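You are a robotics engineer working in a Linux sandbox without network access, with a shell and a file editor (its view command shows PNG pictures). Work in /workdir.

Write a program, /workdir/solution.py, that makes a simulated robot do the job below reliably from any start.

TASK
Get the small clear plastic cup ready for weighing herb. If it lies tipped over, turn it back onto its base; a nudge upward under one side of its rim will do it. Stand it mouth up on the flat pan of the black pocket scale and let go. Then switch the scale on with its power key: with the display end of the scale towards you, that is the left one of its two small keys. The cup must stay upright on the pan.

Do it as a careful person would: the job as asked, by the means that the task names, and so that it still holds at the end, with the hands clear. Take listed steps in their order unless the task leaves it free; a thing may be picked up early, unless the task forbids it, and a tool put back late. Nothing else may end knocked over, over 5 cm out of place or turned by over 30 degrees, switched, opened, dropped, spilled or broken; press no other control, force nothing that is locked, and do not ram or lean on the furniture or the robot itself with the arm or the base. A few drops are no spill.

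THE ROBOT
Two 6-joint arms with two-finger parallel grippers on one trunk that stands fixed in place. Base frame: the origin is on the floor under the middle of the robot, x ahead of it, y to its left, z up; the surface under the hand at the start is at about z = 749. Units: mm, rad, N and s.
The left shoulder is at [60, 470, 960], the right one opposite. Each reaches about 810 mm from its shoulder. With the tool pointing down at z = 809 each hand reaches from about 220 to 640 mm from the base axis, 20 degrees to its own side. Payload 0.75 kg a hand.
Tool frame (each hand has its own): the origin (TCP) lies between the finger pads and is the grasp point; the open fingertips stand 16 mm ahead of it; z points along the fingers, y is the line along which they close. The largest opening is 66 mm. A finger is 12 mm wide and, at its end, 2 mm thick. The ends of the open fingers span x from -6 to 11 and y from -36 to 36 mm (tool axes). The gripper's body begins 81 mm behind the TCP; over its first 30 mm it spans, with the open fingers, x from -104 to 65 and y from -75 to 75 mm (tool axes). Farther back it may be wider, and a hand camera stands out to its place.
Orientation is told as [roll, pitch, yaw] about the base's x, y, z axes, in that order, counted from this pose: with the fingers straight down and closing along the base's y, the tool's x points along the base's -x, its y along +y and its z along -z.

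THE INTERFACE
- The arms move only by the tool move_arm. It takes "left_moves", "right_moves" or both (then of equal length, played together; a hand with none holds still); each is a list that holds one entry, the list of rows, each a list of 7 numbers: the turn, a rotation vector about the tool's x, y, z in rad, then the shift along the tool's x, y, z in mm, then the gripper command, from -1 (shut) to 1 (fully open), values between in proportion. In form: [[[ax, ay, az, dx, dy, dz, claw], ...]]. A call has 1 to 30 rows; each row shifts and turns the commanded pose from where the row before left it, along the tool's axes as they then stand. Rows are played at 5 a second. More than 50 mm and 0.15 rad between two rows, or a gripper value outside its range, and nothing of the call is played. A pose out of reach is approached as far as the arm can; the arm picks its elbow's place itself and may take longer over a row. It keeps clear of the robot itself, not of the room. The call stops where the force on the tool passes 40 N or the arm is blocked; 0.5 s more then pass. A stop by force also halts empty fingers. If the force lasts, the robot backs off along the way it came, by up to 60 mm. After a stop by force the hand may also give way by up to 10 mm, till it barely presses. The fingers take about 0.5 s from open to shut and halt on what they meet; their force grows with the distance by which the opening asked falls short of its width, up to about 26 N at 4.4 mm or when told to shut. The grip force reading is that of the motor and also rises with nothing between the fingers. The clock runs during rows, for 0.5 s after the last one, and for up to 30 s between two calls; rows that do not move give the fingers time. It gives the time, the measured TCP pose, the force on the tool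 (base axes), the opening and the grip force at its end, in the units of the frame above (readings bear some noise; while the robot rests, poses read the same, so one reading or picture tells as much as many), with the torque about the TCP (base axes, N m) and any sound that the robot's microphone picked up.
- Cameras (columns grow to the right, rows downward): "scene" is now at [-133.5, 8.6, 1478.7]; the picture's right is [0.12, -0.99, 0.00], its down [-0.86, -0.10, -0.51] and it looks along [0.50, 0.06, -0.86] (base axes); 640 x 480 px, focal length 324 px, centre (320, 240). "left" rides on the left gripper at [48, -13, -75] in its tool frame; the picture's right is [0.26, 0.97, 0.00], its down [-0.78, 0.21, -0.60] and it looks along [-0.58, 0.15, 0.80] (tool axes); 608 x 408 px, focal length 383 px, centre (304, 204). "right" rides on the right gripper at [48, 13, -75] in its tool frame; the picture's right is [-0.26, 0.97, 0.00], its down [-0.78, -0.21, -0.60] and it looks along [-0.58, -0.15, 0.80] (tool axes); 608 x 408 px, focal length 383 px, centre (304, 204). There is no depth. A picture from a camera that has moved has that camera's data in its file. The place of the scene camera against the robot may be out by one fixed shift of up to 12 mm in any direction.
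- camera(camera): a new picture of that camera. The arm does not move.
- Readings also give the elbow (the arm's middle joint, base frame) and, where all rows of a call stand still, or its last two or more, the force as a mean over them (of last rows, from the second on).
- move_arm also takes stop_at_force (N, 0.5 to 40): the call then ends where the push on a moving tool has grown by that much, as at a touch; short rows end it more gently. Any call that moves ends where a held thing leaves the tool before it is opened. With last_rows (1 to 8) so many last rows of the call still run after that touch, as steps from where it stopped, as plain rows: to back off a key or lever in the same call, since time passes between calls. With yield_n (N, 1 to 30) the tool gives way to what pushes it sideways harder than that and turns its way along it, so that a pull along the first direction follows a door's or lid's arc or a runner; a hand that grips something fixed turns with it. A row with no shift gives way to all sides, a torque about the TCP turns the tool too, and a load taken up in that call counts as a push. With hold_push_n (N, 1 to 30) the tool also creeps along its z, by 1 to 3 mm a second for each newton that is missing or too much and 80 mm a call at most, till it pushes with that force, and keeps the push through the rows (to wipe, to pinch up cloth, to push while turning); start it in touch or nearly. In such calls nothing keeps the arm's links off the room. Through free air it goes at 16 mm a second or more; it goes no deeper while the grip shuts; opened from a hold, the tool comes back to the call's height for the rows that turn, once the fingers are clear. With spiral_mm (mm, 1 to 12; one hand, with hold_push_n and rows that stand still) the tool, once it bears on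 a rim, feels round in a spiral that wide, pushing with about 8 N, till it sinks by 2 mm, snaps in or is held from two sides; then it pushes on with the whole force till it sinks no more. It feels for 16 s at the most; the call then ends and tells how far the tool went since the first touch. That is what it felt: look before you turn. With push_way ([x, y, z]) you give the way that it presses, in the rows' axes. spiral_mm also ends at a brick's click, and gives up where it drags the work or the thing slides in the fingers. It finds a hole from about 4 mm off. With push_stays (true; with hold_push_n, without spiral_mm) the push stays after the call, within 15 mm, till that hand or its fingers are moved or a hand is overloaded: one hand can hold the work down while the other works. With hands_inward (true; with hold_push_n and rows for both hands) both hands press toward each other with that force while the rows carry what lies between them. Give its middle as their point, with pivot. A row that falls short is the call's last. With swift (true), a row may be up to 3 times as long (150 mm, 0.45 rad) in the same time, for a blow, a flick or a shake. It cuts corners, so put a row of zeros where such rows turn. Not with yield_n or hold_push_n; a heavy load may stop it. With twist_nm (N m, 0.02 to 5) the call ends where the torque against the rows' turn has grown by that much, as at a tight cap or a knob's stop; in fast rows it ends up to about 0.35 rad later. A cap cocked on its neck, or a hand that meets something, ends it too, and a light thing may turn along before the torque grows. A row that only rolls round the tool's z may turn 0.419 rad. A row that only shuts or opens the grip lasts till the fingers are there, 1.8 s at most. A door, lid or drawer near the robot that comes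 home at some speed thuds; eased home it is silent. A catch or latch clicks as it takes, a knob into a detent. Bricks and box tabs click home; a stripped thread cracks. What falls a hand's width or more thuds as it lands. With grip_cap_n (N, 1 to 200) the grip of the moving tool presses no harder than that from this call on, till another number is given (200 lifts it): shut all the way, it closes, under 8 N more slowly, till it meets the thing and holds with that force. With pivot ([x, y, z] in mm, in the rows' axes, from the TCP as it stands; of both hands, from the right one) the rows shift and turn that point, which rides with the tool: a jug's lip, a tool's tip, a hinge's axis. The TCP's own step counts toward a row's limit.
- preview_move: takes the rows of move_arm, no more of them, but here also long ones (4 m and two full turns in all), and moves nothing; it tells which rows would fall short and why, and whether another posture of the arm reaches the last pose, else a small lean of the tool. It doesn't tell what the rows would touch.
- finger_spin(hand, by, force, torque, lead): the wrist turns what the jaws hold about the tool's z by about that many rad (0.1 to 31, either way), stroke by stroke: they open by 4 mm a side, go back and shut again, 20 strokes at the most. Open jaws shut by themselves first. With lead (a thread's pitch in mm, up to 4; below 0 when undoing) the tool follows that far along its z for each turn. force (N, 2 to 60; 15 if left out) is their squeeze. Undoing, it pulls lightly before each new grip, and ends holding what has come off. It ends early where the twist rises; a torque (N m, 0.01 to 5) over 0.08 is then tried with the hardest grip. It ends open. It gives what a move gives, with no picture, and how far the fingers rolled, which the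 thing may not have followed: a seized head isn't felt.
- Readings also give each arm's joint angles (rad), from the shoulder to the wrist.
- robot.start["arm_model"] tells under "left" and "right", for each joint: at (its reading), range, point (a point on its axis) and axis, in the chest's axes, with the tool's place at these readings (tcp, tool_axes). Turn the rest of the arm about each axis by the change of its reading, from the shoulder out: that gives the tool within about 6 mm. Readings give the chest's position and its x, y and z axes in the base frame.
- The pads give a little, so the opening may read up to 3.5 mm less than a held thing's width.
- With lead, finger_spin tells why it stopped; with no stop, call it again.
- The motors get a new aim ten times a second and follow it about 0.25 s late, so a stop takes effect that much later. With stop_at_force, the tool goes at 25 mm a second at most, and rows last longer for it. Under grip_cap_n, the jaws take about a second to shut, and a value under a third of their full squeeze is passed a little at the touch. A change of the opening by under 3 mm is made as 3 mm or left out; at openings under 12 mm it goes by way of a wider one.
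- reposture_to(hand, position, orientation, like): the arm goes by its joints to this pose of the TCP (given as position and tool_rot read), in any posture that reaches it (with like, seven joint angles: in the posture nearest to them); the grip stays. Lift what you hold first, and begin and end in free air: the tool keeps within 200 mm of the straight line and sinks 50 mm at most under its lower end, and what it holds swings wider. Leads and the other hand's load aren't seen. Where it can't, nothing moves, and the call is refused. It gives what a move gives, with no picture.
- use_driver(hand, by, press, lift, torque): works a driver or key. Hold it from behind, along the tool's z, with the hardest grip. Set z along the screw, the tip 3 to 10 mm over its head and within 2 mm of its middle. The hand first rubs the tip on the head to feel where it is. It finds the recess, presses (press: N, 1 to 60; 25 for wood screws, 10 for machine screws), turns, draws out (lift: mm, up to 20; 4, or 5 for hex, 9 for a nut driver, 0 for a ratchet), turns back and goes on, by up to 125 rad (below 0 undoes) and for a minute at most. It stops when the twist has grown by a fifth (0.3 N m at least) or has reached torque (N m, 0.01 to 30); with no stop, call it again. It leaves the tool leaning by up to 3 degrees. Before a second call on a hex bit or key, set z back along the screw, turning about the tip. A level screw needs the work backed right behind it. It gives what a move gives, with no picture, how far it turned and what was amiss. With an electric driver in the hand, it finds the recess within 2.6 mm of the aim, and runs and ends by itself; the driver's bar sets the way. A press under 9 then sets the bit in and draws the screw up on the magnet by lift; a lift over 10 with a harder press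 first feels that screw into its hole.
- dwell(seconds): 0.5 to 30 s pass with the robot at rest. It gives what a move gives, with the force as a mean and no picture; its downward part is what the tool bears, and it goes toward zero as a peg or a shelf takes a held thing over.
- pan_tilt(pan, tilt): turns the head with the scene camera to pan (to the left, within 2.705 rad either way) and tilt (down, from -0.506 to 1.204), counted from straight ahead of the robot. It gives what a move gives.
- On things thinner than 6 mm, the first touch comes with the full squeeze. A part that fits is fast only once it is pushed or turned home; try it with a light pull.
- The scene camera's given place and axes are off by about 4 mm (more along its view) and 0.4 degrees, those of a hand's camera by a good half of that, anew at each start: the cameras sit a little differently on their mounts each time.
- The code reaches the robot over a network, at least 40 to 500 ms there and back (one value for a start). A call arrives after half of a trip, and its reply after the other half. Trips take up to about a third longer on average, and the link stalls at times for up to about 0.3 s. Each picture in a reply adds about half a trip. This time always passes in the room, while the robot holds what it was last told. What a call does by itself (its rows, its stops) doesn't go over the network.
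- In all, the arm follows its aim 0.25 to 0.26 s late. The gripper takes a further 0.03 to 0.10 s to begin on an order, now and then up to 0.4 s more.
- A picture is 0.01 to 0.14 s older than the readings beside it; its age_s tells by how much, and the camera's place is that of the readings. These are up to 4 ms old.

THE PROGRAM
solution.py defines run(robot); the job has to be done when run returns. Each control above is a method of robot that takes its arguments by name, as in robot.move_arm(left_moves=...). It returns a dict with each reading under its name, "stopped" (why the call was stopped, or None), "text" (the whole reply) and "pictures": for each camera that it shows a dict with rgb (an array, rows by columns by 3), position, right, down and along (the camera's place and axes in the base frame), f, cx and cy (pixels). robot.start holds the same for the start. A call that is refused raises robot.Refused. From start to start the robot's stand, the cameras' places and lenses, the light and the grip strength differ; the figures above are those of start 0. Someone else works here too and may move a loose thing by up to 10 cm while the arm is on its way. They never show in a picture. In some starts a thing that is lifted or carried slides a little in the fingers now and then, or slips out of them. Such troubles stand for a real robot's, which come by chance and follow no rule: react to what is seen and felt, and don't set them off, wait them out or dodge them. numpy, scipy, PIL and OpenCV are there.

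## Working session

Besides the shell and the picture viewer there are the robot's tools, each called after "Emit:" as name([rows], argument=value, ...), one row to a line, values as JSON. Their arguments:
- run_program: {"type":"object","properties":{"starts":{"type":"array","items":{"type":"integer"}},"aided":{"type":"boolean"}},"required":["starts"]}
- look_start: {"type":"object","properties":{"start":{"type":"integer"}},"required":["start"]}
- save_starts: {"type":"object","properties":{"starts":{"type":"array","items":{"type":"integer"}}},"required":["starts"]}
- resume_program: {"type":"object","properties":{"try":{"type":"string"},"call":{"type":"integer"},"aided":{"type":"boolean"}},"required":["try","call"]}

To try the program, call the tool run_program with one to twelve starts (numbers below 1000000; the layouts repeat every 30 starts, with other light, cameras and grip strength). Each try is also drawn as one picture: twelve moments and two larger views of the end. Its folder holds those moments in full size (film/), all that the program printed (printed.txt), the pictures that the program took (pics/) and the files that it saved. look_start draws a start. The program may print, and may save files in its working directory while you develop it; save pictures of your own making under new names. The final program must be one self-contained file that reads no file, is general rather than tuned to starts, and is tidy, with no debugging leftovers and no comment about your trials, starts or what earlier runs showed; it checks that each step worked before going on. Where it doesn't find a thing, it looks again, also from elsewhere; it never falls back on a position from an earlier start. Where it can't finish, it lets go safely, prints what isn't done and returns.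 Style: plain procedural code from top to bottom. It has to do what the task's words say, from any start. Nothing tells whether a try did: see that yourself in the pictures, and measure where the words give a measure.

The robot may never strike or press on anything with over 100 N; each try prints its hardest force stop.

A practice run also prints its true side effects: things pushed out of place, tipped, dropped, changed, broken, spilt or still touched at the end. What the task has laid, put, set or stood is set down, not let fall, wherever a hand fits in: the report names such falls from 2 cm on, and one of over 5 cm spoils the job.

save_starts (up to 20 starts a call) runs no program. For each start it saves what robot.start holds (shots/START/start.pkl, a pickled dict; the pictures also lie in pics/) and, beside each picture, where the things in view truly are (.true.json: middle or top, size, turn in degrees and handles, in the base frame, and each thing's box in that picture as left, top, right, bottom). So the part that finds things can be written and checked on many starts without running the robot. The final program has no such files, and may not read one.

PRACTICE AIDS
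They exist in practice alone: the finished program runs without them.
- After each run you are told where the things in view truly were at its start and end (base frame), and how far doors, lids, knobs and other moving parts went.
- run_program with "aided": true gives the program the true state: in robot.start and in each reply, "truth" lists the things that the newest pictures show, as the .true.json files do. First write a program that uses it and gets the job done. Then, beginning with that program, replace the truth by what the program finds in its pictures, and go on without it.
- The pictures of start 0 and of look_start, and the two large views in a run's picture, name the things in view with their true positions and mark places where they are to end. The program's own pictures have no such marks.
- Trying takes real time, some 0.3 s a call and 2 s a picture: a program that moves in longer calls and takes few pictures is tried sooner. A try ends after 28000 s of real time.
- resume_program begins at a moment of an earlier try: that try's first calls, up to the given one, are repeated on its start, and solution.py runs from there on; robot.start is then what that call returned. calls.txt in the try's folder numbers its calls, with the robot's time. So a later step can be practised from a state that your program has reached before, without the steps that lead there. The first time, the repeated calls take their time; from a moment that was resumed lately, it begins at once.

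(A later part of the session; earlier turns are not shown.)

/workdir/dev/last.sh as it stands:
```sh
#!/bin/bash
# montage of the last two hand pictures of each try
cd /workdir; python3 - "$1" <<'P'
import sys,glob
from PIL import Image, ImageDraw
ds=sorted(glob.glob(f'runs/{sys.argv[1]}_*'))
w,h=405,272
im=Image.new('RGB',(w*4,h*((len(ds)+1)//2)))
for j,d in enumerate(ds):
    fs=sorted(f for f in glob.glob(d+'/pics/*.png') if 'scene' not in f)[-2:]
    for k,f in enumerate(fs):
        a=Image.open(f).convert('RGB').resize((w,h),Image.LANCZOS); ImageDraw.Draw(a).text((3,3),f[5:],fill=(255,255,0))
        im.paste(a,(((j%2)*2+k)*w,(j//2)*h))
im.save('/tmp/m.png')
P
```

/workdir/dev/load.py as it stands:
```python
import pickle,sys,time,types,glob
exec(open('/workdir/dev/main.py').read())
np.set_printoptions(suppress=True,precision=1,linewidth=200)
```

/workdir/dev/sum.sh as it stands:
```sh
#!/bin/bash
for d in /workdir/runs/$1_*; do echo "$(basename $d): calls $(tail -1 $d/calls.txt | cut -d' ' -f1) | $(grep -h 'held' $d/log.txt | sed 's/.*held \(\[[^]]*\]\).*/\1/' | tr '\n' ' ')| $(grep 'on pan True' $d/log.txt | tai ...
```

Emit:
run_program(starts=[111,112,113,114,115,116,117,118,119,120])

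```text
start 111: the program ran to its end; ended at 86 s after 60 calls; force stops 0; side effects: none; picture: runs/037_start111/film.png
truly, at the start (base frame, mm): weighing cup middle [413.0, 15.0, 767.0], turned -158.0 degrees; scale pan top [443.0, -100.0, 763.0], turned -90.0 degrees; scale power key middle [406.0, -82.0, 761.0], slid to -0.0 (shut 0.0, open 1.0); dial middle [400.0, 110.0, 797.0], turned to -0.0 degrees (shut 0.0, open 355.0); pocket scale middle [430.0, -100.0, 756.0], turned -90.0 degrees; kitchen timer middle [400.0, 110.0, 766.0], turned -90.0 degrees; wooden pestle middle [663.0, -323.0, 766.0], turned 16.0 degrees; tea bag middle [560.0, 245.0, 753.0]; spare plastic liner sheet middle [615.0, 71.0, 749.0], its own corners [[505.0, 156.0, 749.0], [505.0, -14.0, 749.0], [725.0, -13.0, 750.0], [725.0, 156.0, 749.0]], 100% lying open; sealed sachet middle [764.0, -181.0, 797.0], turned -94.0 degrees; sealed sachet middle [763.0, -163.0, 797.0], turned -94.0 degrees; sealed sachet middle [765.0, -185.0, 796.0], turned -94.0 degrees; sealed sachet middle [763.0, -154.0, 797.0], turned -94.0 degrees; sealed sachet middle [766.0, -177.0, 796.0], turned -94.0 degrees; sealed sachet middle [764.0, -159.0, 796.0], turned -94.0 degrees; sealed sachet middle [766.0, -173.0, 797.0], turned -94.0 degrees
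truly, at the end (base frame, mm): weighing cup middle [441.0, -100.0, 781.0], turned -114.0 degrees; scale pan top [442.0, -100.0, 763.0], turned -90.0 degrees; scale power key middle [406.0, -82.0, 761.0], slid to -0.0 (shut 0.0, open 1.0); dial middle [400.0, 110.0, 797.0], turned to -0.0 degrees (shut 0.0, open 355.0); scale tare key middle [406.0, -118.0, 761.0], slid to -0.0 (shut 0.0, open 1.0); kitchen timer middle [400.0, 110.0, 766.0], turned -90.0 degrees; pocket scale middle [430.0, -100.0, 756.0], turned -90.0 degrees; tea bag middle [560.0, 245.0, 753.0]; sponge middle [565.0, 455.0, 765.0]; wooden pestle middle [663.0, -323.0, 766.0], turned 16.0 degrees
truly, parts that move: scale power key slides from 0 (shut) to 1 (open) mm: -0 at the start, -0 to 1 on the way, -0 at the end; dial turns from 0 (shut) to 355 (open) degrees: -0 at the start, -0 to -0 on the way, -0 at the end; scale tare key slides from 0 (shut) to 1 (open) mm: -0 at the start, -0 to -0 on the way, -0 at the end
The cup stands on the pan and the scale is on.

start 112: the program ran to its end; ended at 85 s after 57 calls; force stops 0; side effects: none; picture: runs/037_start112/film.png
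truly, at the start (base frame, mm): weighing cup middle [413.0, 14.0, 767.0], turned -158.0 degrees; scale pan top [442.0, -100.0, 763.0], turned -90.0 degrees; scale power key middle [406.0, -82.0, 761.0], slid to -0.0 (shut 0.0, open 1.0); dial middle [400.0, 110.0, 797.0], turned to -0.0 degrees (shut 0.0, open 355.0); scale tare key middle [406.0, -118.0, 761.0], slid to -0.0 (shut 0.0, open 1.0); kitchen timer middle [400.0, 110.0, 766.0], turned -90.0 degrees; pocket scale middle [430.0, -100.0, 756.0], turned -90.0 degrees; tea bag middle [560.0, 245.0, 753.0]; wooden pestle middle [663.0, -323.0, 766.0], turned 16.0 degrees; spare plastic liner sheet middle [615.0, 71.0, 749.0], its own corners [[505.0, 156.0, 749.0], [505.0, -14.0, 749.0], [725.0, -14.0, 750.0], [725.0, 156.0, 749.0]], 100% lying open; tea bag middle [650.0, 235.0, 753.0]
truly, at the end (base frame, mm): weighing cup middle [443.0, -97.0, 781.0], turned -114.0 degrees; scale pan top [442.0, -100.0, 763.0], turned -90.0 degrees; scale power key middle [406.0, -82.0, 761.0], slid to -0.0 (shut 0.0, open 1.0); dial middle [400.0, 110.0, 797.0], turned to -0.0 degrees (shut 0.0, open 355.0); scale tare key middle [406.0, -118.0, 761.0], slid to -0.0 (shut 0.0, open 1.0); kitchen timer middle [400.0, 110.0, 766.0], turned -90.0 degrees; pocket scale middle [430.0, -100.0, 756.0], turned -90.0 degrees; tea bag middle [560.0, 245.0, 753.0]; sponge middle [565.0, 455.0, 765.0]; wooden pestle middle [663.0, -323.0, 766.0], turned 16.0 degrees
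truly, parts that move: scale power key slides from 0 (shut) to 1 (open) mm: -0 at the start, -0 to 1 on the way, -0 at the end; dial turns from 0 (shut) to 355 (open) degrees: -0 at the start, -0 to -0 on the way, -0 at the end; scale tare key slides from 0 (shut) to 1 (open) mm: -0 at the start, -0 to -0 on the way, -0 at the end
The cup stands on the pan and the scale is on.

start 113: the program ran to its end; ended at 98 s after 62 calls; force stops 0; side effects: none; picture: runs/037_start113/film.png
truly, at the start (base frame, mm): weighing cup middle [413.0, 14.0, 767.0], turned -158.0 degrees; scale pan top [442.0, -100.0, 763.0], turned -90.0 degrees; scale power key middle [406.0, -82.0, 761.0], slid to -0.0 (shut 0.0, open 1.0); dial middle [400.0, 110.0, 797.0], turned to -0.0 degrees (shut 0.0, open 355.0); scale tare key middle [406.0, -118.0, 761.0], slid to -0.0 (shut 0.0, open 1.0); kitchen timer middle [400.0, 110.0, 766.0], turned -90.0 degrees; pocket scale middle [430.0, -100.0, 756.0], turned -90.0 degrees; tea bag middle [560.0, 245.0, 753.0]; spare plastic liner sheet middle [615.0, 71.0, 749.0], its own corners [[505.0, 156.0, 749.0], [505.0, -14.0, 749.0], [725.0, -14.0, 750.0], [725.0, 156.0, 749.0]], 100% lying open; wooden pestle middle [663.0, -323.0, 766.0], turned 16.0 degrees; tea bag middle [650.0, 235.0, 753.0]; sealed sachet middle [763.0, -163.0, 797.0], turned -94.0 degrees; sealed sachet middle [763.0, -155.0, 797.0], turned -94.0 degrees; sealed sachet middle [764.0, -181.0, 797.0], turned -94.0 degrees
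truly, at the end (base frame, mm): weighing cup middle [443.0, -98.0, 781.0], turned -112.0 degrees; scale pan top [443.0, -101.0, 763.0], turned -90.0 degrees; scale power key middle [406.0, -83.0, 761.0], slid to -0.0 (shut 0.0, open 1.0); dial middle [400.0, 110.0, 797.0], turned to -0.0 degrees (shut 0.0, open 355.0); scale tare key middle [406.0, -119.0, 761.0], slid to -0.0 (shut 0.0, open 1.0); kitchen timer middle [400.0, 110.0, 766.0], turned -90.0 degrees; pocket scale middle [430.0, -101.0, 756.0], turned -90.0 degrees; tea bag middle [560.0, 245.0, 753.0]; sponge middle [565.0, 455.0, 765.0]
truly, parts that move: scale power key slides from 0 (shut) to 1 (open) mm: -0 at the start, -0 to 1 on the way, -0 at the end; dial turns from 0 (shut) to 355 (open) degrees: -0 at the start, -0 to -0 on the way, -0 at the end; scale tare key slides from 0 (shut) to 1 (open) mm: -0 at the start, -0 to -0 on the way, -0 at the end
The cup stands on the pan and the scale is on.

start 114: the program ran to its end; ended at 165 s after 111 calls; force stops 0; side effects: none; picture: runs/037_start114/film.png
truly, at the start (base frame, mm): weighing cup middle [413.0, 15.0, 767.0], turned -158.0 degrees; scale pan top [443.0, -100.0, 763.0], turned -90.0 degrees; dial middle [400.0, 110.0, 797.0], turned to -0.0 degrees (shut 0.0, open 355.0); kitchen timer middle [400.0, 110.0, 766.0], turned -90.0 degrees; pocket scale middle [430.0, -100.0, 756.0], turned -90.0 degrees; tea bag middle [560.0, 245.0, 753.0]; wooden pestle middle [663.0, -323.0, 766.0], turned 16.0 degrees; spare plastic liner sheet middle [615.0, 71.0, 749.0], its own corners [[505.0, 156.0, 749.0], [505.0, -14.0, 749.0], [725.0, -13.0, 750.0], [725.0, 156.0, 749.0]], 100% lying open; tea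 bag middle [650.0, 235.0, 753.0]; sealed sachet middle [764.0, -181.0, 797.0], turned -94.0 degrees; sealed sachet middle [765.0, -185.0, 796.0], turned -94.0 degrees; sealed sachet middle [763.0, -163.0, 797.0], turned -94.0 degrees; sealed sachet middle [766.0, -177.0, 796.0], turned -94.0 degrees; sealed sachet middle [766.0, -173.0, 797.0], turned -94.0 degrees; sealed sachet middle [766.0, -168.0, 797.0], turned -94.0 degrees; wooden mortar middle [646.0, -524.0, 805.0], turned -90.0 degrees
truly, at the end (base frame, mm): weighing cup middle [444.0, -101.0, 781.0], turned -105.0 degrees; scale pan top [442.0, -100.0, 763.0], turned -90.0 degrees; scale power key middle [406.0, -82.0, 761.0], slid to -0.0 (shut 0.0, open 1.0); dial middle [400.0, 110.0, 797.0], turned to -0.0 degrees (shut 0.0, open 355.0); scale tare key middle [406.0, -118.0, 761.0], slid to -0.0 (shut 0.0, open 1.0); kitchen timer middle [400.0, 110.0, 766.0], turned -90.0 degrees; pocket scale middle [430.0, -100.0, 756.0], turned -90.0 degrees; tea bag middle [560.0, 245.0, 753.0]; sponge middle [565.0, 455.0, 765.0]; wooden pestle middle [663.0, -323.0, 766.0], turned 16.0 degrees; tea bag middle [650.0, 235.0, 753.0]
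truly, parts that move: dial turns from 0 (shut) to 355 (open) degrees: -0 at the start, -0 to -0 on the way, -0 at the end; scale power key slides from 0 (shut) to 1 (open) mm: -0 at the start, -0 to 1 on the way, -0 at the end; scale tare key slides from 0 (shut) to 1 (open) mm: -0 at the start, -0 to -0 on the way, -0 at the end
The cup stands on the pan and the scale is on.

start 115: the program ran to its end; ended at 88 s after 62 calls; force stops 0; side effects: none; picture: runs/037_start115/film.png
truly, at the start (base frame, mm): weighing cup middle [413.0, 15.0, 767.0], turned -158.0 degrees; scale pan top [443.0, -100.0, 763.0], turned -90.0 degrees; scale power key middle [406.0, -82.0, 761.0], slid to -0.0 (shut 0.0, open 1.0); dial middle [400.0, 110.0, 797.0], turned to -0.0 degrees (shut 0.0, open 355.0); kitchen timer middle [400.0, 110.0, 766.0], turned -90.0 degrees; tea bag middle [560.0, 245.0, 753.0]; scale tare key middle [406.0, -118.0, 761.0], slid to -0.0 (shut 0.0, open 1.0); pocket scale middle [430.0, -100.0, 756.0], turned -90.0 degrees; spare plastic liner sheet middle [615.0, 71.0, 749.0], its own corners [[505.0, 156.0, 749.0], [505.0, -14.0, 749.0], [725.0, -13.0, 750.0], [725.0, 156.0, 749.0]], 100% lying open; tea bag middle [650.0, 235.0, 753.0]; sponge middle [565.0, 455.0, 765.0]; open filter bag middle [750.0, 295.0, 784.0]; filling beaker middle [750.0, 295.0, 772.0], turned -90.0 degrees
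truly, at the end (base frame, mm): weighing cup middle [443.0, -96.0, 781.0], turned -114.0 degrees; scale pan top [442.0, -100.0, 763.0], turned -90.0 degrees; scale power key middle [406.0, -82.0, 761.0], slid to -0.0 (shut 0.0, open 1.0); dial middle [400.0, 110.0, 797.0], turned to -0.0 degrees (shut 0.0, open 355.0); kitchen timer middle [400.0, 110.0, 766.0], turned -90.0 degrees; scale tare key middle [406.0, -118.0, 761.0], slid to -0.0 (shut 0.0, open 1.0); pocket scale middle [430.0, -100.0, 756.0], turned -90.0 degrees; tea bag middle [560.0, 245.0, 753.0]; sponge middle [565.0, 455.0, 765.0]; wooden pestle middle [663.0, -323.0, 766.0], turned 16.0 degrees
truly, parts that move: scale power key slides from 0 (shut) to 1 (open) mm: -0 at the start, -0 to 1 on the way, -0 at the end; dial turns from 0 (shut) to 355 (open) degrees: -0 at the start, -0 to -0 on the way, -0 at the end; scale tare key slides from 0 (shut) to 1 (open) mm: -0 at the start, -0 to -0 on the way, -0 at the end
The cup stands on the pan and the scale is on.

start 116: the program ran to its end; ended at 97 s after 58 calls; force stops 0; side effects: none; picture: runs/037_start116/film.png
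truly, at the start (base frame, mm): weighing cup middle [413.0, 15.0, 767.0], turned -158.0 degrees; scale pan top [443.0, -100.0, 763.0], turned -90.0 degrees; scale power key middle [406.0, -82.0, 761.0], slid to -0.0 (shut 0.0, open 1.0); dial middle [400.0, 110.0, 797.0], turned to -0.0 degrees (shut 0.0, open 355.0); scale tare key middle [406.0, -118.0, 761.0], slid to -0.0 (shut 0.0, open 1.0); kitchen timer middle [400.0, 110.0, 766.0], turned -90.0 degrees; pocket scale middle [430.0, -100.0, 756.0], turned -90.0 degrees; tea bag middle [560.0, 245.0, 753.0]; spare plastic liner sheet middle [615.0, 71.0, 749.0], its own corners [[505.0, 156.0, 749.0], [505.0, -14.0, 749.0], [725.0, -13.0, 750.0], [725.0, 156.0, 749.0]], 100% lying open; tea bag middle [650.0, 235.0, 753.0]; wooden pestle middle [663.0, -323.0, 766.0], turned 16.0 degrees
truly, at the end (base frame, mm): weighing cup middle [443.0, -97.0, 781.0], turned -116.0 degrees; scale pan top [442.0, -100.0, 763.0], turned -90.0 degrees; scale power key middle [406.0, -82.0, 761.0], slid to -0.0 (shut 0.0, open 1.0); dial middle [400.0, 110.0, 797.0], turned to -0.0 degrees (shut 0.0, open 355.0); scale tare key middle [406.0, -118.0, 761.0], slid to -0.0 (shut 0.0, open 1.0); kitchen timer middle [400.0, 110.0, 766.0], turned -90.0 degrees; pocket scale middle [430.0, -100.0, 756.0], turned -90.0 degrees; tea bag middle [560.0, 245.0, 753.0]; sponge middle [565.0, 455.0, 765.0]; wooden pestle middle [663.0, -323.0, 766.0], turned 16.0 degrees
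truly, parts that move: scale power key slides from 0 (shut) to 1 (open) mm: -0 at the start, -0 to 1 on the way, -0 at the end; dial turns from 0 (shut) to 355 (open) degrees: -0 at the start, -0 to -0 on the way, -0 at the end; scale tare key slides from 0 (shut) to 1 (open) mm: -0 at the start, -0 to -0 on the way, -0 at the end
The cup stands on the pan and the scale is on.

start 117: the program ran to its end; ended at 83 s after 57 calls; force stops 0; side effects: none; picture: runs/037_start117/film.png
truly, at the start (base frame, mm): weighing cup middle [413.0, 14.0, 767.0], turned -158.0 degrees; scale pan top [442.0, -100.0, 763.0], turned -90.0 degrees; scale power key middle [406.0, -82.0, 761.0], slid to -0.0 (shut 0.0, open 1.0); dial middle [400.0, 110.0, 797.0], turned to -0.0 degrees (shut 0.0, open 355.0); kitchen timer middle [400.0, 110.0, 766.0], turned -90.0 degrees; scale tare key middle [406.0, -118.0, 761.0], slid to -0.0 (shut 0.0, open 1.0); pocket scale middle [430.0, -100.0, 756.0], turned -90.0 degrees; tea bag middle [560.0, 245.0, 753.0]; spare plastic liner sheet middle [615.0, 71.0, 749.0], its own corners [[505.0, 156.0, 749.0], [505.0, -14.0, 749.0], [725.0, -14.0, 750.0], [725.0, 156.0, 749.0]], 100% lying open; tea bag middle [650.0, 235.0, 753.0]
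truly, at the end (base frame, mm): weighing cup middle [443.0, -97.0, 781.0], turned -116.0 degrees; scale pan top [442.0, -100.0, 763.0], turned -90.0 degrees; scale power key middle [406.0, -82.0, 761.0], slid to -0.0 (shut 0.0, open 1.0); dial middle [400.0, 110.0, 797.0], turned to -0.0 degrees (shut 0.0, open 355.0); kitchen timer middle [400.0, 110.0, 766.0], turned -90.0 degrees; scale tare key middle [406.0, -118.0, 761.0], slid to -0.0 (shut 0.0, open 1.0); pocket scale middle [430.0, -100.0, 756.0], turned -90.0 degrees; tea bag middle [560.0, 245.0, 753.0]; sponge middle [565.0, 455.0, 765.0]; wooden pestle middle [663.0, -323.0, 766.0], turned 16.0 degrees
truly, parts that move: scale power key slides from 0 (shut) to 1 (open) mm: -0 at the start, -0 to 1 on the way, -0 at the end; dial turns from 0 (shut) to 355 (open) degrees: -0 at the start, -0 to -0 on the way, -0 at the end; scale tare key slides from 0 (shut) to 1 (open) mm: -0 at the start, -0 to -0 on the way, -0 at the end
The cup stands on the pan and the scale is on.

start 118: the program ran to its end; ended at 93 s after 64 calls; force stops 0; side effects: none; picture: runs/037_start118/film.png
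truly, at the start (base frame, mm): weighing cup middle [413.0, 14.0, 767.0], turned -158.0 degrees; scale pan top [442.0, -100.0, 763.0], turned -90.0 degrees; scale power key middle [406.0, -82.0, 761.0], slid to -0.0 (shut 0.0, open 1.0); dial middle [400.0, 110.0, 797.0], turned to -0.0 degrees (shut 0.0, open 355.0); scale tare key middle [406.0, -118.0, 761.0], slid to -0.0 (shut 0.0, open 1.0); kitchen timer middle [400.0, 110.0, 766.0], turned -90.0 degrees; pocket scale middle [430.0, -100.0, 756.0], turned -90.0 degrees; tea bag middle [560.0, 245.0, 753.0]; spare plastic liner sheet middle [615.0, 71.0, 749.0], its own corners [[505.0, 156.0, 749.0], [505.0, -14.0, 749.0], [725.0, -14.0, 750.0], [725.0, 156.0, 749.0]], 100% lying open; wooden pestle middle [663.0, -323.0, 766.0], turned 16.0 degrees; tea bag middle [650.0, 235.0, 753.0]; sealed sachet middle [763.0, -163.0, 797.0], turned -94.0 degrees; sealed sachet middle [764.0, -181.0, 797.0], turned -94.0 degrees; sealed sachet middle [763.0, -155.0, 797.0], turned -94.0 degrees; sealed sachet middle [765.0, -185.0, 796.0], turned -94.0 degrees; sealed sachet middle [764.0, -159.0, 796.0], turned -94.0 degrees
truly, at the end (base frame, mm): weighing cup middle [443.0, -102.0, 781.0], turned -113.0 degrees; scale pan top [442.0, -100.0, 763.0], turned -90.0 degrees; scale power key middle [406.0, -82.0, 761.0], slid to -0.0 (shut 0.0, open 1.0); dial middle [400.0, 110.0, 797.0], turned to -0.0 degrees (shut 0.0, open 355.0); scale tare key middle [406.0, -118.0, 761.0], slid to -0.0 (shut 0.0, open 1.0); kitchen timer middle [400.0, 110.0, 766.0], turned -90.0 degrees; pocket scale middle [430.0, -100.0, 756.0], turned -90.0 degrees; tea bag middle [560.0, 245.0, 753.0]; sponge middle [565.0, 455.0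, 765.0]; wooden pestle middle [663.0, -323.0, 766.0], turned 16.0 degrees; tea bag middle [650.0, 235.0, 753.0]
truly, parts that move: scale power key slides from 0 (shut) to 1 (open) mm: -0 at the start, -0 to 1 on the way, -0 at the end; dial turns from 0 (shut) to 355 (open) degrees: -0 at the start, -0 to -0 on the way, -0 at the end; scale tare key slides from 0 (shut) to 1 (open) mm: -0 at the start, -0 to -0 on the way, -0 at the end
The cup stands on the pan and the scale is on.

start 119: the program ran to its end; ended at 93 s after 62 calls; force stops 0; side effects: none; picture: runs/037_start119/film.png
truly, at the start (base frame, mm): weighing cup middle [413.0, 15.0, 767.0], turned -158.0 degrees; scale pan top [443.0, -100.0, 763.0], turned -90.0 degrees; scale power key middle [406.0, -82.0, 761.0], slid to -0.0 (shut 0.0, open 1.0); dial middle [400.0, 110.0, 797.0], turned to -0.0 degrees (shut 0.0, open 355.0); kitchen timer middle [400.0, 110.0, 766.0], turned -90.0 degrees; pocket scale middle [430.0, -100.0, 756.0], turned -90.0 degrees; wooden pestle middle [663.0, -323.0, 766.0], turned 16.0 degrees; tea bag middle [560.0, 245.0, 753.0]; spare plastic liner sheet middle [615.0, 71.0, 749.0], its own corners [[505.0, 156.0, 749.0], [505.0, -14.0, 749.0], [725.0, -13.0, 750.0], [725.0, 156.0, 749.0]], 100% lying open; sealed sachet middle [764.0, -181.0, 797.0], turned -94.0 degrees; sealed sachet middle [765.0, -185.0, 796.0], turned -94.0 degrees; sealed sachet middle [763.0, -163.0, 797.0], turned -94.0 degrees; sealed sachet middle [766.0, -177.0, 796.0], turned -94.0 degrees; wooden mortar middle [646.0, -524.0, 805.0], turned -90.0 degrees; sealed sachet middle [766.0, -173.0, 797.0], turned -94.0 degrees; sealed sachet middle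 [763.0, -154.0, 797.0], turned -94.0 degrees
truly, at the end (base frame, mm): weighing cup middle [446.0, -99.0, 781.0], turned -113.0 degrees; scale pan top [443.0, -100.0, 763.0], turned -90.0 degrees; scale power key middle [406.0, -83.0, 761.0], slid to -0.0 (shut 0.0, open 1.0); dial middle [400.0, 110.0, 797.0], turned to -0.0 degrees (shut 0.0, open 355.0); scale tare key middle [406.0, -119.0, 761.0], slid to -0.0 (shut 0.0, open 1.0); kitchen timer middle [400.0, 110.0, 766.0], turned -90.0 degrees; pocket scale middle [430.0, -100.0, 756.0], turned -90.0 degrees; tea bag middle [560.0, 245.0, 753.0]; sponge middle [565.0, 455.0, 765.0]; wooden pestle middle [663.0, -323.0, 766.0], turned 16.0 degrees
truly, parts that move: scale power key slides from 0 (shut) to 1 (open) mm: -0 at the start, -0 to 1 on the way, -0 at the end; dial turns from 0 (shut) to 355 (open) degrees: -0 at the start, -0 to -0 on the way, -0 at the end; scale tare key slides from 0 (shut) to 1 (open) mm: -0 at the start, -0 to -0 on the way, -0 at the end
The cup stands on the pan and the scale is on.

start 120: the program ran to its end; ended at 82 s after 62 calls; force stops 0; side effects: none; picture: runs/037_start120/film.png
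truly, at the start (base frame, mm): weighing cup middle [363.0, 65.0, 767.0], turned -158.0 degrees; scale pan top [393.0, -50.0, 763.0], turned -90.0 degrees; scale power key middle [356.0, -32.0, 761.0], slid to -0.0 (shut 0.0, open 1.0); scale tare key middle [356.0, -68.0, 761.0], slid to -0.0 (shut 0.0, open 1.0); pocket scale middle [380.0, -50.0, 756.0], turned -90.0 degrees; dial middle [350.0, 160.0, 797.0], turned to -0.0 degrees (shut 0.0, open 355.0); kitchen timer middle [350.0, 160.0, 766.0], turned -90.0 degrees; spare plastic liner sheet middle [565.0, 121.0, 749.0], its own corners [[455.0, 206.0, 749.0], [455.0, 36.0, 749.0], [675.0, 37.0, 750.0], [675.0, 206.0, 749.0]], 100% lying open; wooden pestle middle [613.0, -273.0, 766.0], turned 16.0 degrees; tea bag middle [510.0, 295.0, 753.0]; sealed sachet middle [713.0, -113.0, 797.0], turned -94.0 degrees; sealed sachet middle [713.0, -104.0, 797.0], turned -94.0 degrees; sealed sachet middle [713.0, -101.0, 796.0], turned -94.0 degrees; sealed sachet middle [714.0, -109.0, 796.0], turned -94.0 degrees; sealed sachet middle [714.0, -92.0, 796.0], turned -94.0 degrees; sealed sachet middle [715.0, -88.0, 797.0], turned -94.0 degrees
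truly, at the end (base frame, mm): weighing cup middle [393.0, -48.0, 781.0], turned -113.0 degrees; scale pan top [393.0, -50.0, 763.0], turned -90.0 degrees; dial middle [350.0, 160.0, 797.0], turned to -0.0 degrees (shut 0.0, open 355.0); kitchen timer middle [350.0, 160.0, 766.0], turned -90.0 degrees; tea bag middle [510.0, 295.0, 753.0]; pocket scale middle [380.0, -51.0, 756.0], turned -90.0 degrees; sponge middle [515.0, 505.0, 765.0]; wooden mortar middle [596.0, -474.0, 805.0], turned -90.0 degrees; tea bag middle [600.0, 285.0, 753.0]; wooden pestle middle [613.0, -273.0, 766.0], turned 16.0 degrees; spare plastic liner sheet middle [565.0, 121.0, 749.0], its own corners [[455.0, 206.0, 749.0], [455.0, 36.0, 749.0], [675.0, 37.0, 750.0], [675.0, 206.0, 749.0]], 100% lying open
truly, parts that move: scale power key slides from 0 (shut) to 1 (open) mm: -0 at the start, -0 to 1 on the way, -0 at the end; scale tare key slides from 0 (shut) to 1 (open) mm: -0 at the start, -0 to -0 on the way, -0 at the end; dial turns from 0 (shut) to 355 (open) degrees: -0 at the start, -0 to -0 on the way, -0 at the end
The cup stands on the pan and the scale is on.
```

```bash
cd /workdir && dev/sum.sh 037; grep -hE "landed|release" runs/037_*/log.txt; dev/last.sh 037; echo; cat runs/037_start114/log.txt
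```

```text
037_start111: calls 60 | [ 3.  -0.1  0.8] |  [-1.4 -0.5  0.3] | The cup stands on the pan and the scale is on. 
[37]   held [ 3.  -0.1  0.8] 38.4 None
037_start112: calls 57 | [ 3.8  0.  -2.9] |  [0.6 2.1 0.9] | The cup stands on the pan and the scale is on. 
[36]   held [ 3.8  0.  -2.9] 37.0 None
037_start113: calls 62 | [2.1 0.  1.1] |  [0.3 1.2 1. ] | The cup stands on the pan and the scale is on. 
[41]   held [2.1 0.  1.1] 38.8 None
037_start114: calls 111 | [-15.4  -0.7 -13.5] [ 1.2 -0.1  0. ] |  [ 1.7 -1.5  0.5] | The cup stands on the pan and the scale is on. 
[36]   held [-15.4  -0.7 -13.5] 36.2 None
[56] calibrated left [ 0.   0.1  0.1  0.7  2.1 -0.8] 750.9 [ 1.2  0.5 -1.5]
[56] choose right_cup 137 ('left', -107)
[63] choose seek 142 ('left', -85)
[66] choose move_cup 140 ('left', -50)
[80]   held [ 1.2 -0.1  0. ] 38.3 None
[88] choose seek 140 ('left', -85)
037_start115: calls 62 | [ 0.3 -0.  -0.4] |  [0.1 2.7 0.3] | The cup stands on the pan and the scale is on. 
[41]   held [ 0.3 -0.  -0.4] 38.1 None
037_start116: calls 58 | [2.4 0.1 1.8] |  [0.5 1.9 0.9] | The cup stands on the pan and the scale is on. 
[37]   held [2.4 0.1 1.8] 39.4 None
037_start117: calls 57 | [ 1.3  0.1 -1.7] |  [ 0.1  3.1 -0.4] | The cup stands on the pan and the scale is on. 
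[36]   held [ 1.3  0.1 -1.7] 37.4 None
037_start118: calls 64 | [4.  0.  0.1] |  [ 0.4 -2.5  0. ] | The cup stands on the pan and the scale is on. 
[40]   held [4.  0.  0.1] 37.2 None
037_start119: calls 62 | [1.8 0.1 1.2] |  [3.4 0.6 0.5] | The cup stands on the pan and the scale is on. 
[36]   held [1.8 0.1 1.2] 38.4 None
037_start120: calls 62 | [1.4 0.2 1.7] |  [ 0.5  1.2 -0.1] | The cup stands on the pan and the scale is on. 
[37]   held [1.4 0.2 1.7] 38.5 None
[39]   landed cup [-1.7 -0.7 -2.4]
[52]   landed key [ 0.2  0.7 -1.3]
[53]   release [-1.8 -2.5]
[38]   landed cup [ 0.5  2.1 -1. ]
[49]   landed key [-0.5 -0.8 -1.2]
[50]   release [ 1.2 -2.1]
[43]   landed cup [0.4 1.9 1. ]
[54]   landed key [-0.3 -0.4 -2.2]
[55]   release [-0.5 -2.5]
[39]   landed cup [ 1.1  0.9 -2.4]
[86]   landed cup [2.1 0.  1.1]
[102]   landed key [-0.9 -1.9 -2.7]
[103]   release [-0.6 -1.3]
[43]   landed cup [-0.4  1.9 -1.4]
[54]   landed key [-0.5  0.6 -1.2]
[55]   release [-0.4 -2.1]
[39]   landed cup [-0.2  2.5 -1.3]
[50]   landed key [-0.3 -1.4 -2.1]
[51]   release [-0.2 -3.4]
[38]   landed cup [ 0.5  2.3 -1.3]
[49]   landed key [ 0.4 -0.4 -1.3]
[50]   release [-0.2 -2.1]
[42]   landed cup [-0.8 -1.7 -1.2]
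[56]   landed key [-1.6  0.  -0.9]
[57]   release [-0.4 -1. ]
[41]   landed cup [ 1.4 -1.2  0.5]
[54]   landed key [ 1.  -1.6 -1.7]
[55]   release [-0.9 -2.7]
[39]   landed cup [ 0.6  0.1 -0.4]
[54]   landed key [ 0.7 -1.2 -1.6]
[55]   release [-0.1 -3.5]

[10] calibrated right [-0.   0.1  0.4  0.1  0.2 -0.8] 748.1 [0.8 1.  3. ]
[10] choose seek 160 ('right', 85)
[12]   cup (([409.5,  15.9, 765.2]), -82, 0.17, 1.0, 1.0) true None
[12]   scale (([402.8, -99.3, 760.7]), 0.6, False) true None
[12] choose right_cup 160 ('right', 98)
[16]   cup (([409.4,  15.6, 765.1]), -82, 0.17, 1.0, 0.76) true None
[19] choose seek 160 ('right', 85)
[22]   cup (([406.3,  46.7, 766.1]), -15, 1.0, 0.98, 1.0) true None
[22]   scale None true None
[22] choose seek 170 ('right', 85)
[24]   scale (([403.5, -99.1, 761.3]), 0.5, False) true None
[24] on pan False [-33.7 145.5 -13.7]
[24] choose move_cup 170 ('right', 85)
[28]   cup (([405.9,  46.7, 764.6]), -84, 1.0, 1.0, 1.0) true None
[31] picked [405.9  46.7 747.1] 39.7
[34]   scale (([403.1, -99.2, 761.3]), 0.5, False) true None
[36]   held [-15.4  -0.7 -13.5] 36.2 None
[39]   landed cup [ 1.1  0.9 -2.4]
[41] choose seek 166 ('right', 85)
[44]   cup None true None
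[45] choose seek 166 ('right', 85)
[47]   cup (([441.5, -22.9, 764. ]), 87, 0.18, 1.0, 1.0) true None
[47]   scale (([402.8, -99.1, 760.7]), 0.5, False) true None
[56] calibrated left [ 0.   0.1  0.1  0.7  2.1 -0.8] 750.9 [ 1.2  0.5 -1.5]
[56] choose right_cup 137 ('left', -107)
[60]   cup (([435.3, -26.9, 767. ]), 88, 0.17, 0.96, 0.82) true None
[63] choose seek 142 ('left', -85)
[66]   cup (([433.8, -58.1, 768.9]), -53, 1.0, 1.0, 1.0) true None
[66]   scale (([ 397. , -103.4,  762.7]), 0.6, False) true None
[66] on pan False [  0.3  44.9 -12.2]
[66] choose move_cup 140 ('left', -50)
[71]   cup (([432.9, -59.1, 768.4]), 15, 1.0, 1.0, 1.0) true None
[75] picked [432.9 -59.1 750.9] 38.9
[78]   scale (([ 396.3, -103.5,  764.2]), 0.4, False) true None
[80]   held [ 1.2 -0.1  0. ] 38.3 None
[86]   landed cup [2.1 0.  1.1]
[88] choose seek 140 ('left', -85)
[92]   cup (([ 435. , -103. ,  782.9]), -32, 1.0, 1.0, 1.0) true None
[92]   scale (([ 396.8, -103.4,  762.8]), 0.6, False) true None
[92] on pan True [ 1.7 -0.1  1.5]
[93] choose switch_on 166 ('right', 171)
[98]   scale (([402.4, -98.9, 760.8]), 0.7, False) true None
[102]   landed key [-0.9 -1.9 -2.7]
[103]   release [-0.6 -1.3]
[106]   scale (([402.6, -98.9, 760.6]), 0.8, True) true None
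[106] choose seek 281 ('right', 85)
[110]   cup (([ 441.4, -100.2,  780.6]), 40, 1.0, 1.0, 1.0) true None
[110]   scale (([403.2, -99.1, 761.6]), 0.5, True) true None
[110] on pan True [ 1.7 -1.5  0.5]
```

View /tmp/m.png

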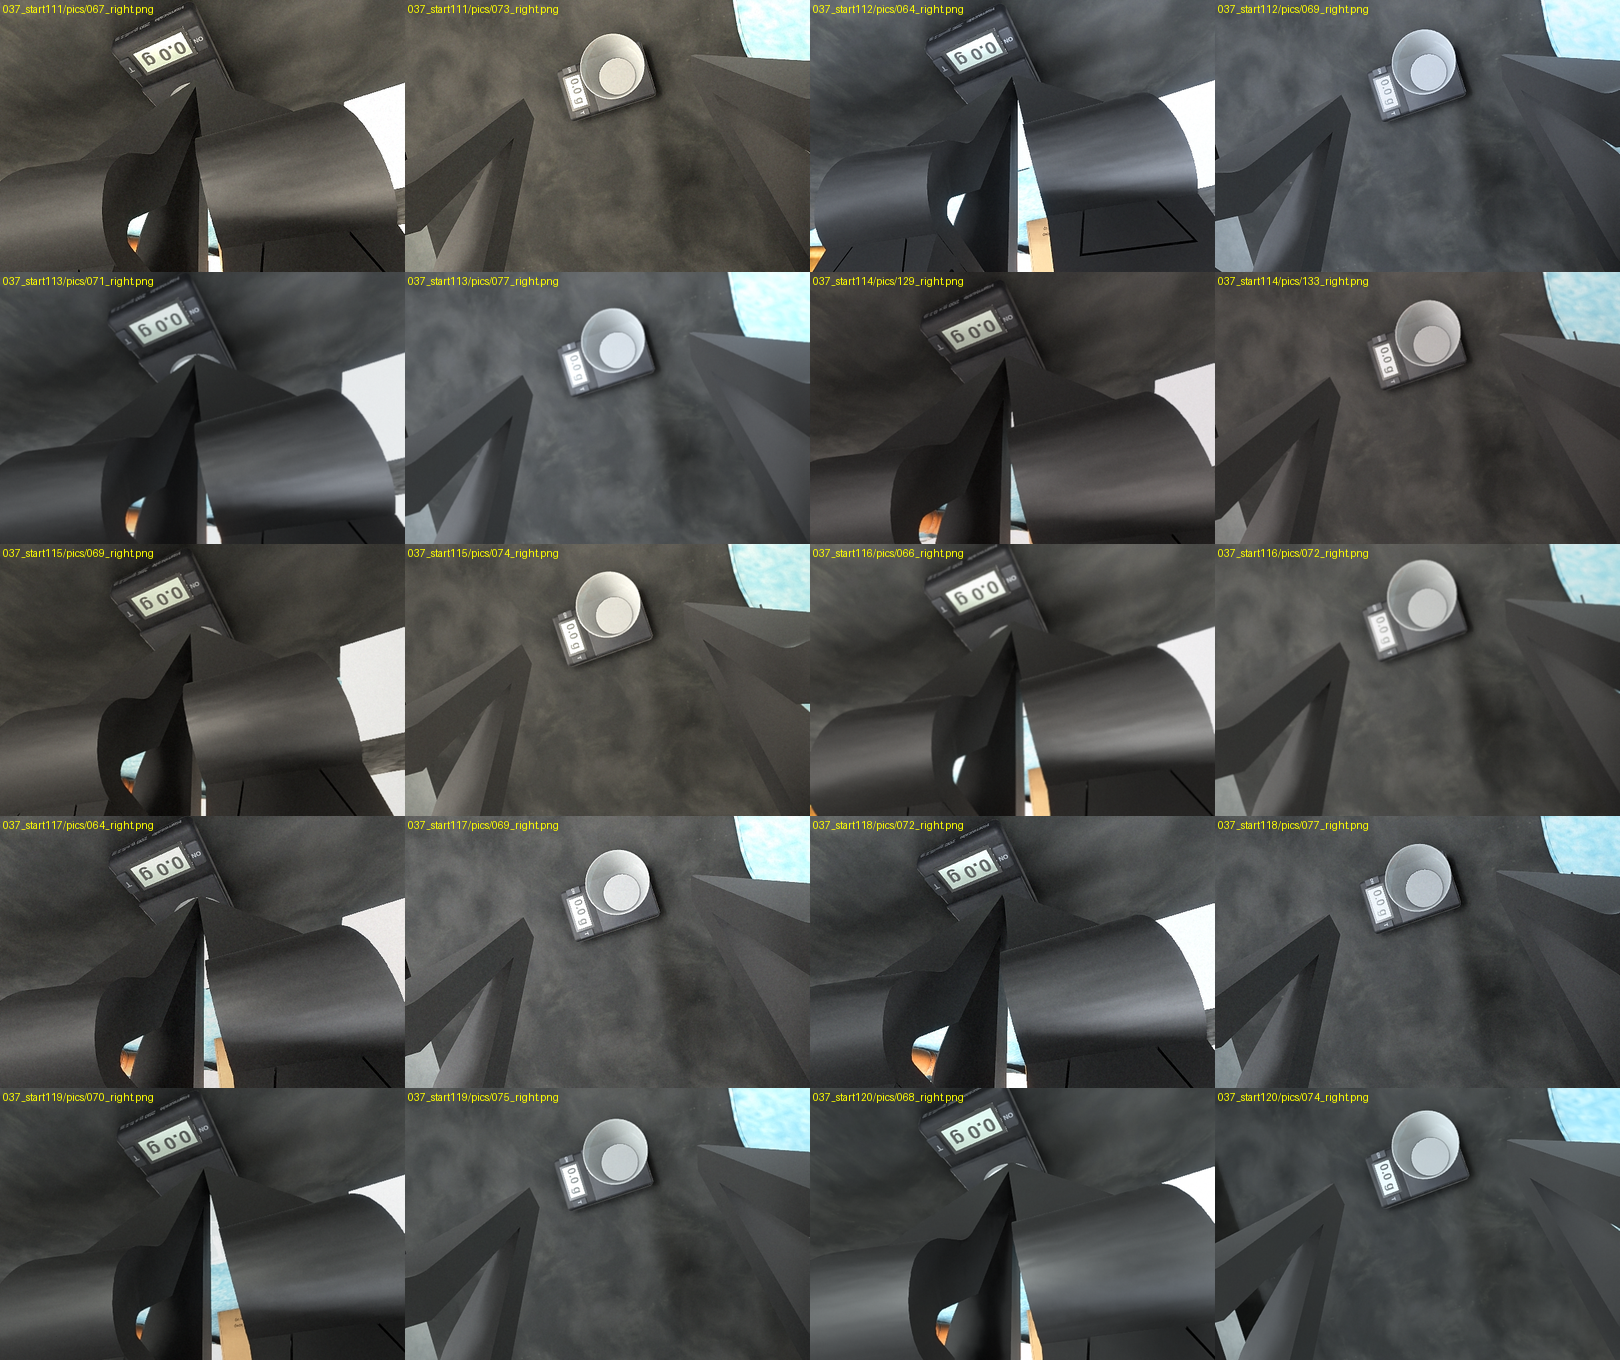

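```bash
cd /workdir && cat dev/show.py; sed -n 25,50p runs/037_start114/calls.txt | cut -c1-200; ls runs/037_start114/pics | grep png | tr '\n' ' '; cat runs/037_start114/printed.txt
```

```text
exec(open('/workdir/dev/load.py').read())
from PIL import Image, ImageDraw
def load(run):
    out=[]
    for n,arm,v,truth in pickle.load(open(f'/workdir/runs/{run}/views.pkl','rb')):
        v['rgb']=v['rgb'].astype(np.float32); v['grey']=v['rgb'].mean(axis=2); v['free']=finger_mask(v); v['smooth']=blurred(v['grey'],0.8)
        v['dark']=dark_limit(v) if 'dark_limit' in globals() else v['dark']
        out.append((n,arm,v,truth))
    return out
def sheet(items,path='/tmp/m.png',cols=3):
    W=Image.new('RGB',(608*cols,408*((len(items)+cols-1)//cols)))
    for i,(im,label) in enumerate(items):
        im=Image.fromarray(im.astype(np.uint8)); ImageDraw.Draw(im).text((4,4),label,fill=(255,255,0)); W.paste(im,((i%cols)*608,(i//cols)*408))
    W.save(path)
def marked(v,cup=None):
    im=np.ascontiguousarray(v['rgb'].astype(np.uint8))
    cs=cv2.findContours((v['free']>0).astype(np.uint8),cv2.RETR_LIST,cv2.CHAIN_APPROX_NONE)[0]
    cv2.drawContours(im,cs,-1,(0,120,255),1)
    if cup:
        for p in project(v,cup_rings(cup)): cv2.circle(im,tuple(int(round(x)) for x in p),1,(255,0,0),-1)
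    return im
if __name__=='__main__':
    items=[]
    for spec in sys.argv[1:]:
        run,ns=spec.split(':'); ns=[int(x) for x in ns.split(',')]
        for n,arm,v,truth in load(run):
            if n in ns: items.append((marked(v),f'{run} {n} dark {v["dark"]:.0f}'))
    sheet(items)
25 32.6 s move_arm
26 34.4 s move_arm
27 35.6 s move_arm
28 35.7 s camera
29 37.0 s move_arm
30 38.2 s move_arm
31 39.8 s move_arm
32 41.2 s move_arm
33 44.2 s move_arm
34 44.3 s camera
35 46.3 s move_arm
36 46.4 s camera
37 47.8 s move_arm
38 48.8 s move_arm
39 50.6 s move_arm
40 52.2 s move_arm
41 54.2 s move_arm
42 55.4 s move_arm
43 57.0 s move_arm
44 57.1 s camera
45 57.4 s camera
46 58.6 s move_arm
47 58.7 s camera
48 63.0 s move_arm
49 66.8 s move_arm
50 66.8 s camera
000_left.png 000_right.png 000_scene.png 001_scene.png 005_right.png 007_right.png 009_right.png 012_right.png 014_right.png 019_right.png 026_right.png 029_right.png 033_right.png 041_right.png 043_right.png 053_right.png 054_scene.png 056_right.png 060_left.png 063_left.png 065_left.png 067_left.png 072_left.png 079_left.png 086_left.png 095_left.png 097_left.png 112_left.png 119_right.png 129_right.png 133_right.png The cup stands on the pan and the scale is on.
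```

```bash
cd /workdir && python3 dev/show.py 037_start114:28,34,36,44,47 && ls runs/037_start114/film
```

```text
00_0s.png
01_6s.png
02_24s.png
03_37s.png
04_57s.png
05_63s.png
06_83s.png
07_96s.png
08_115s.png
09_128s.png
10_154s.png
11_165s.png
```

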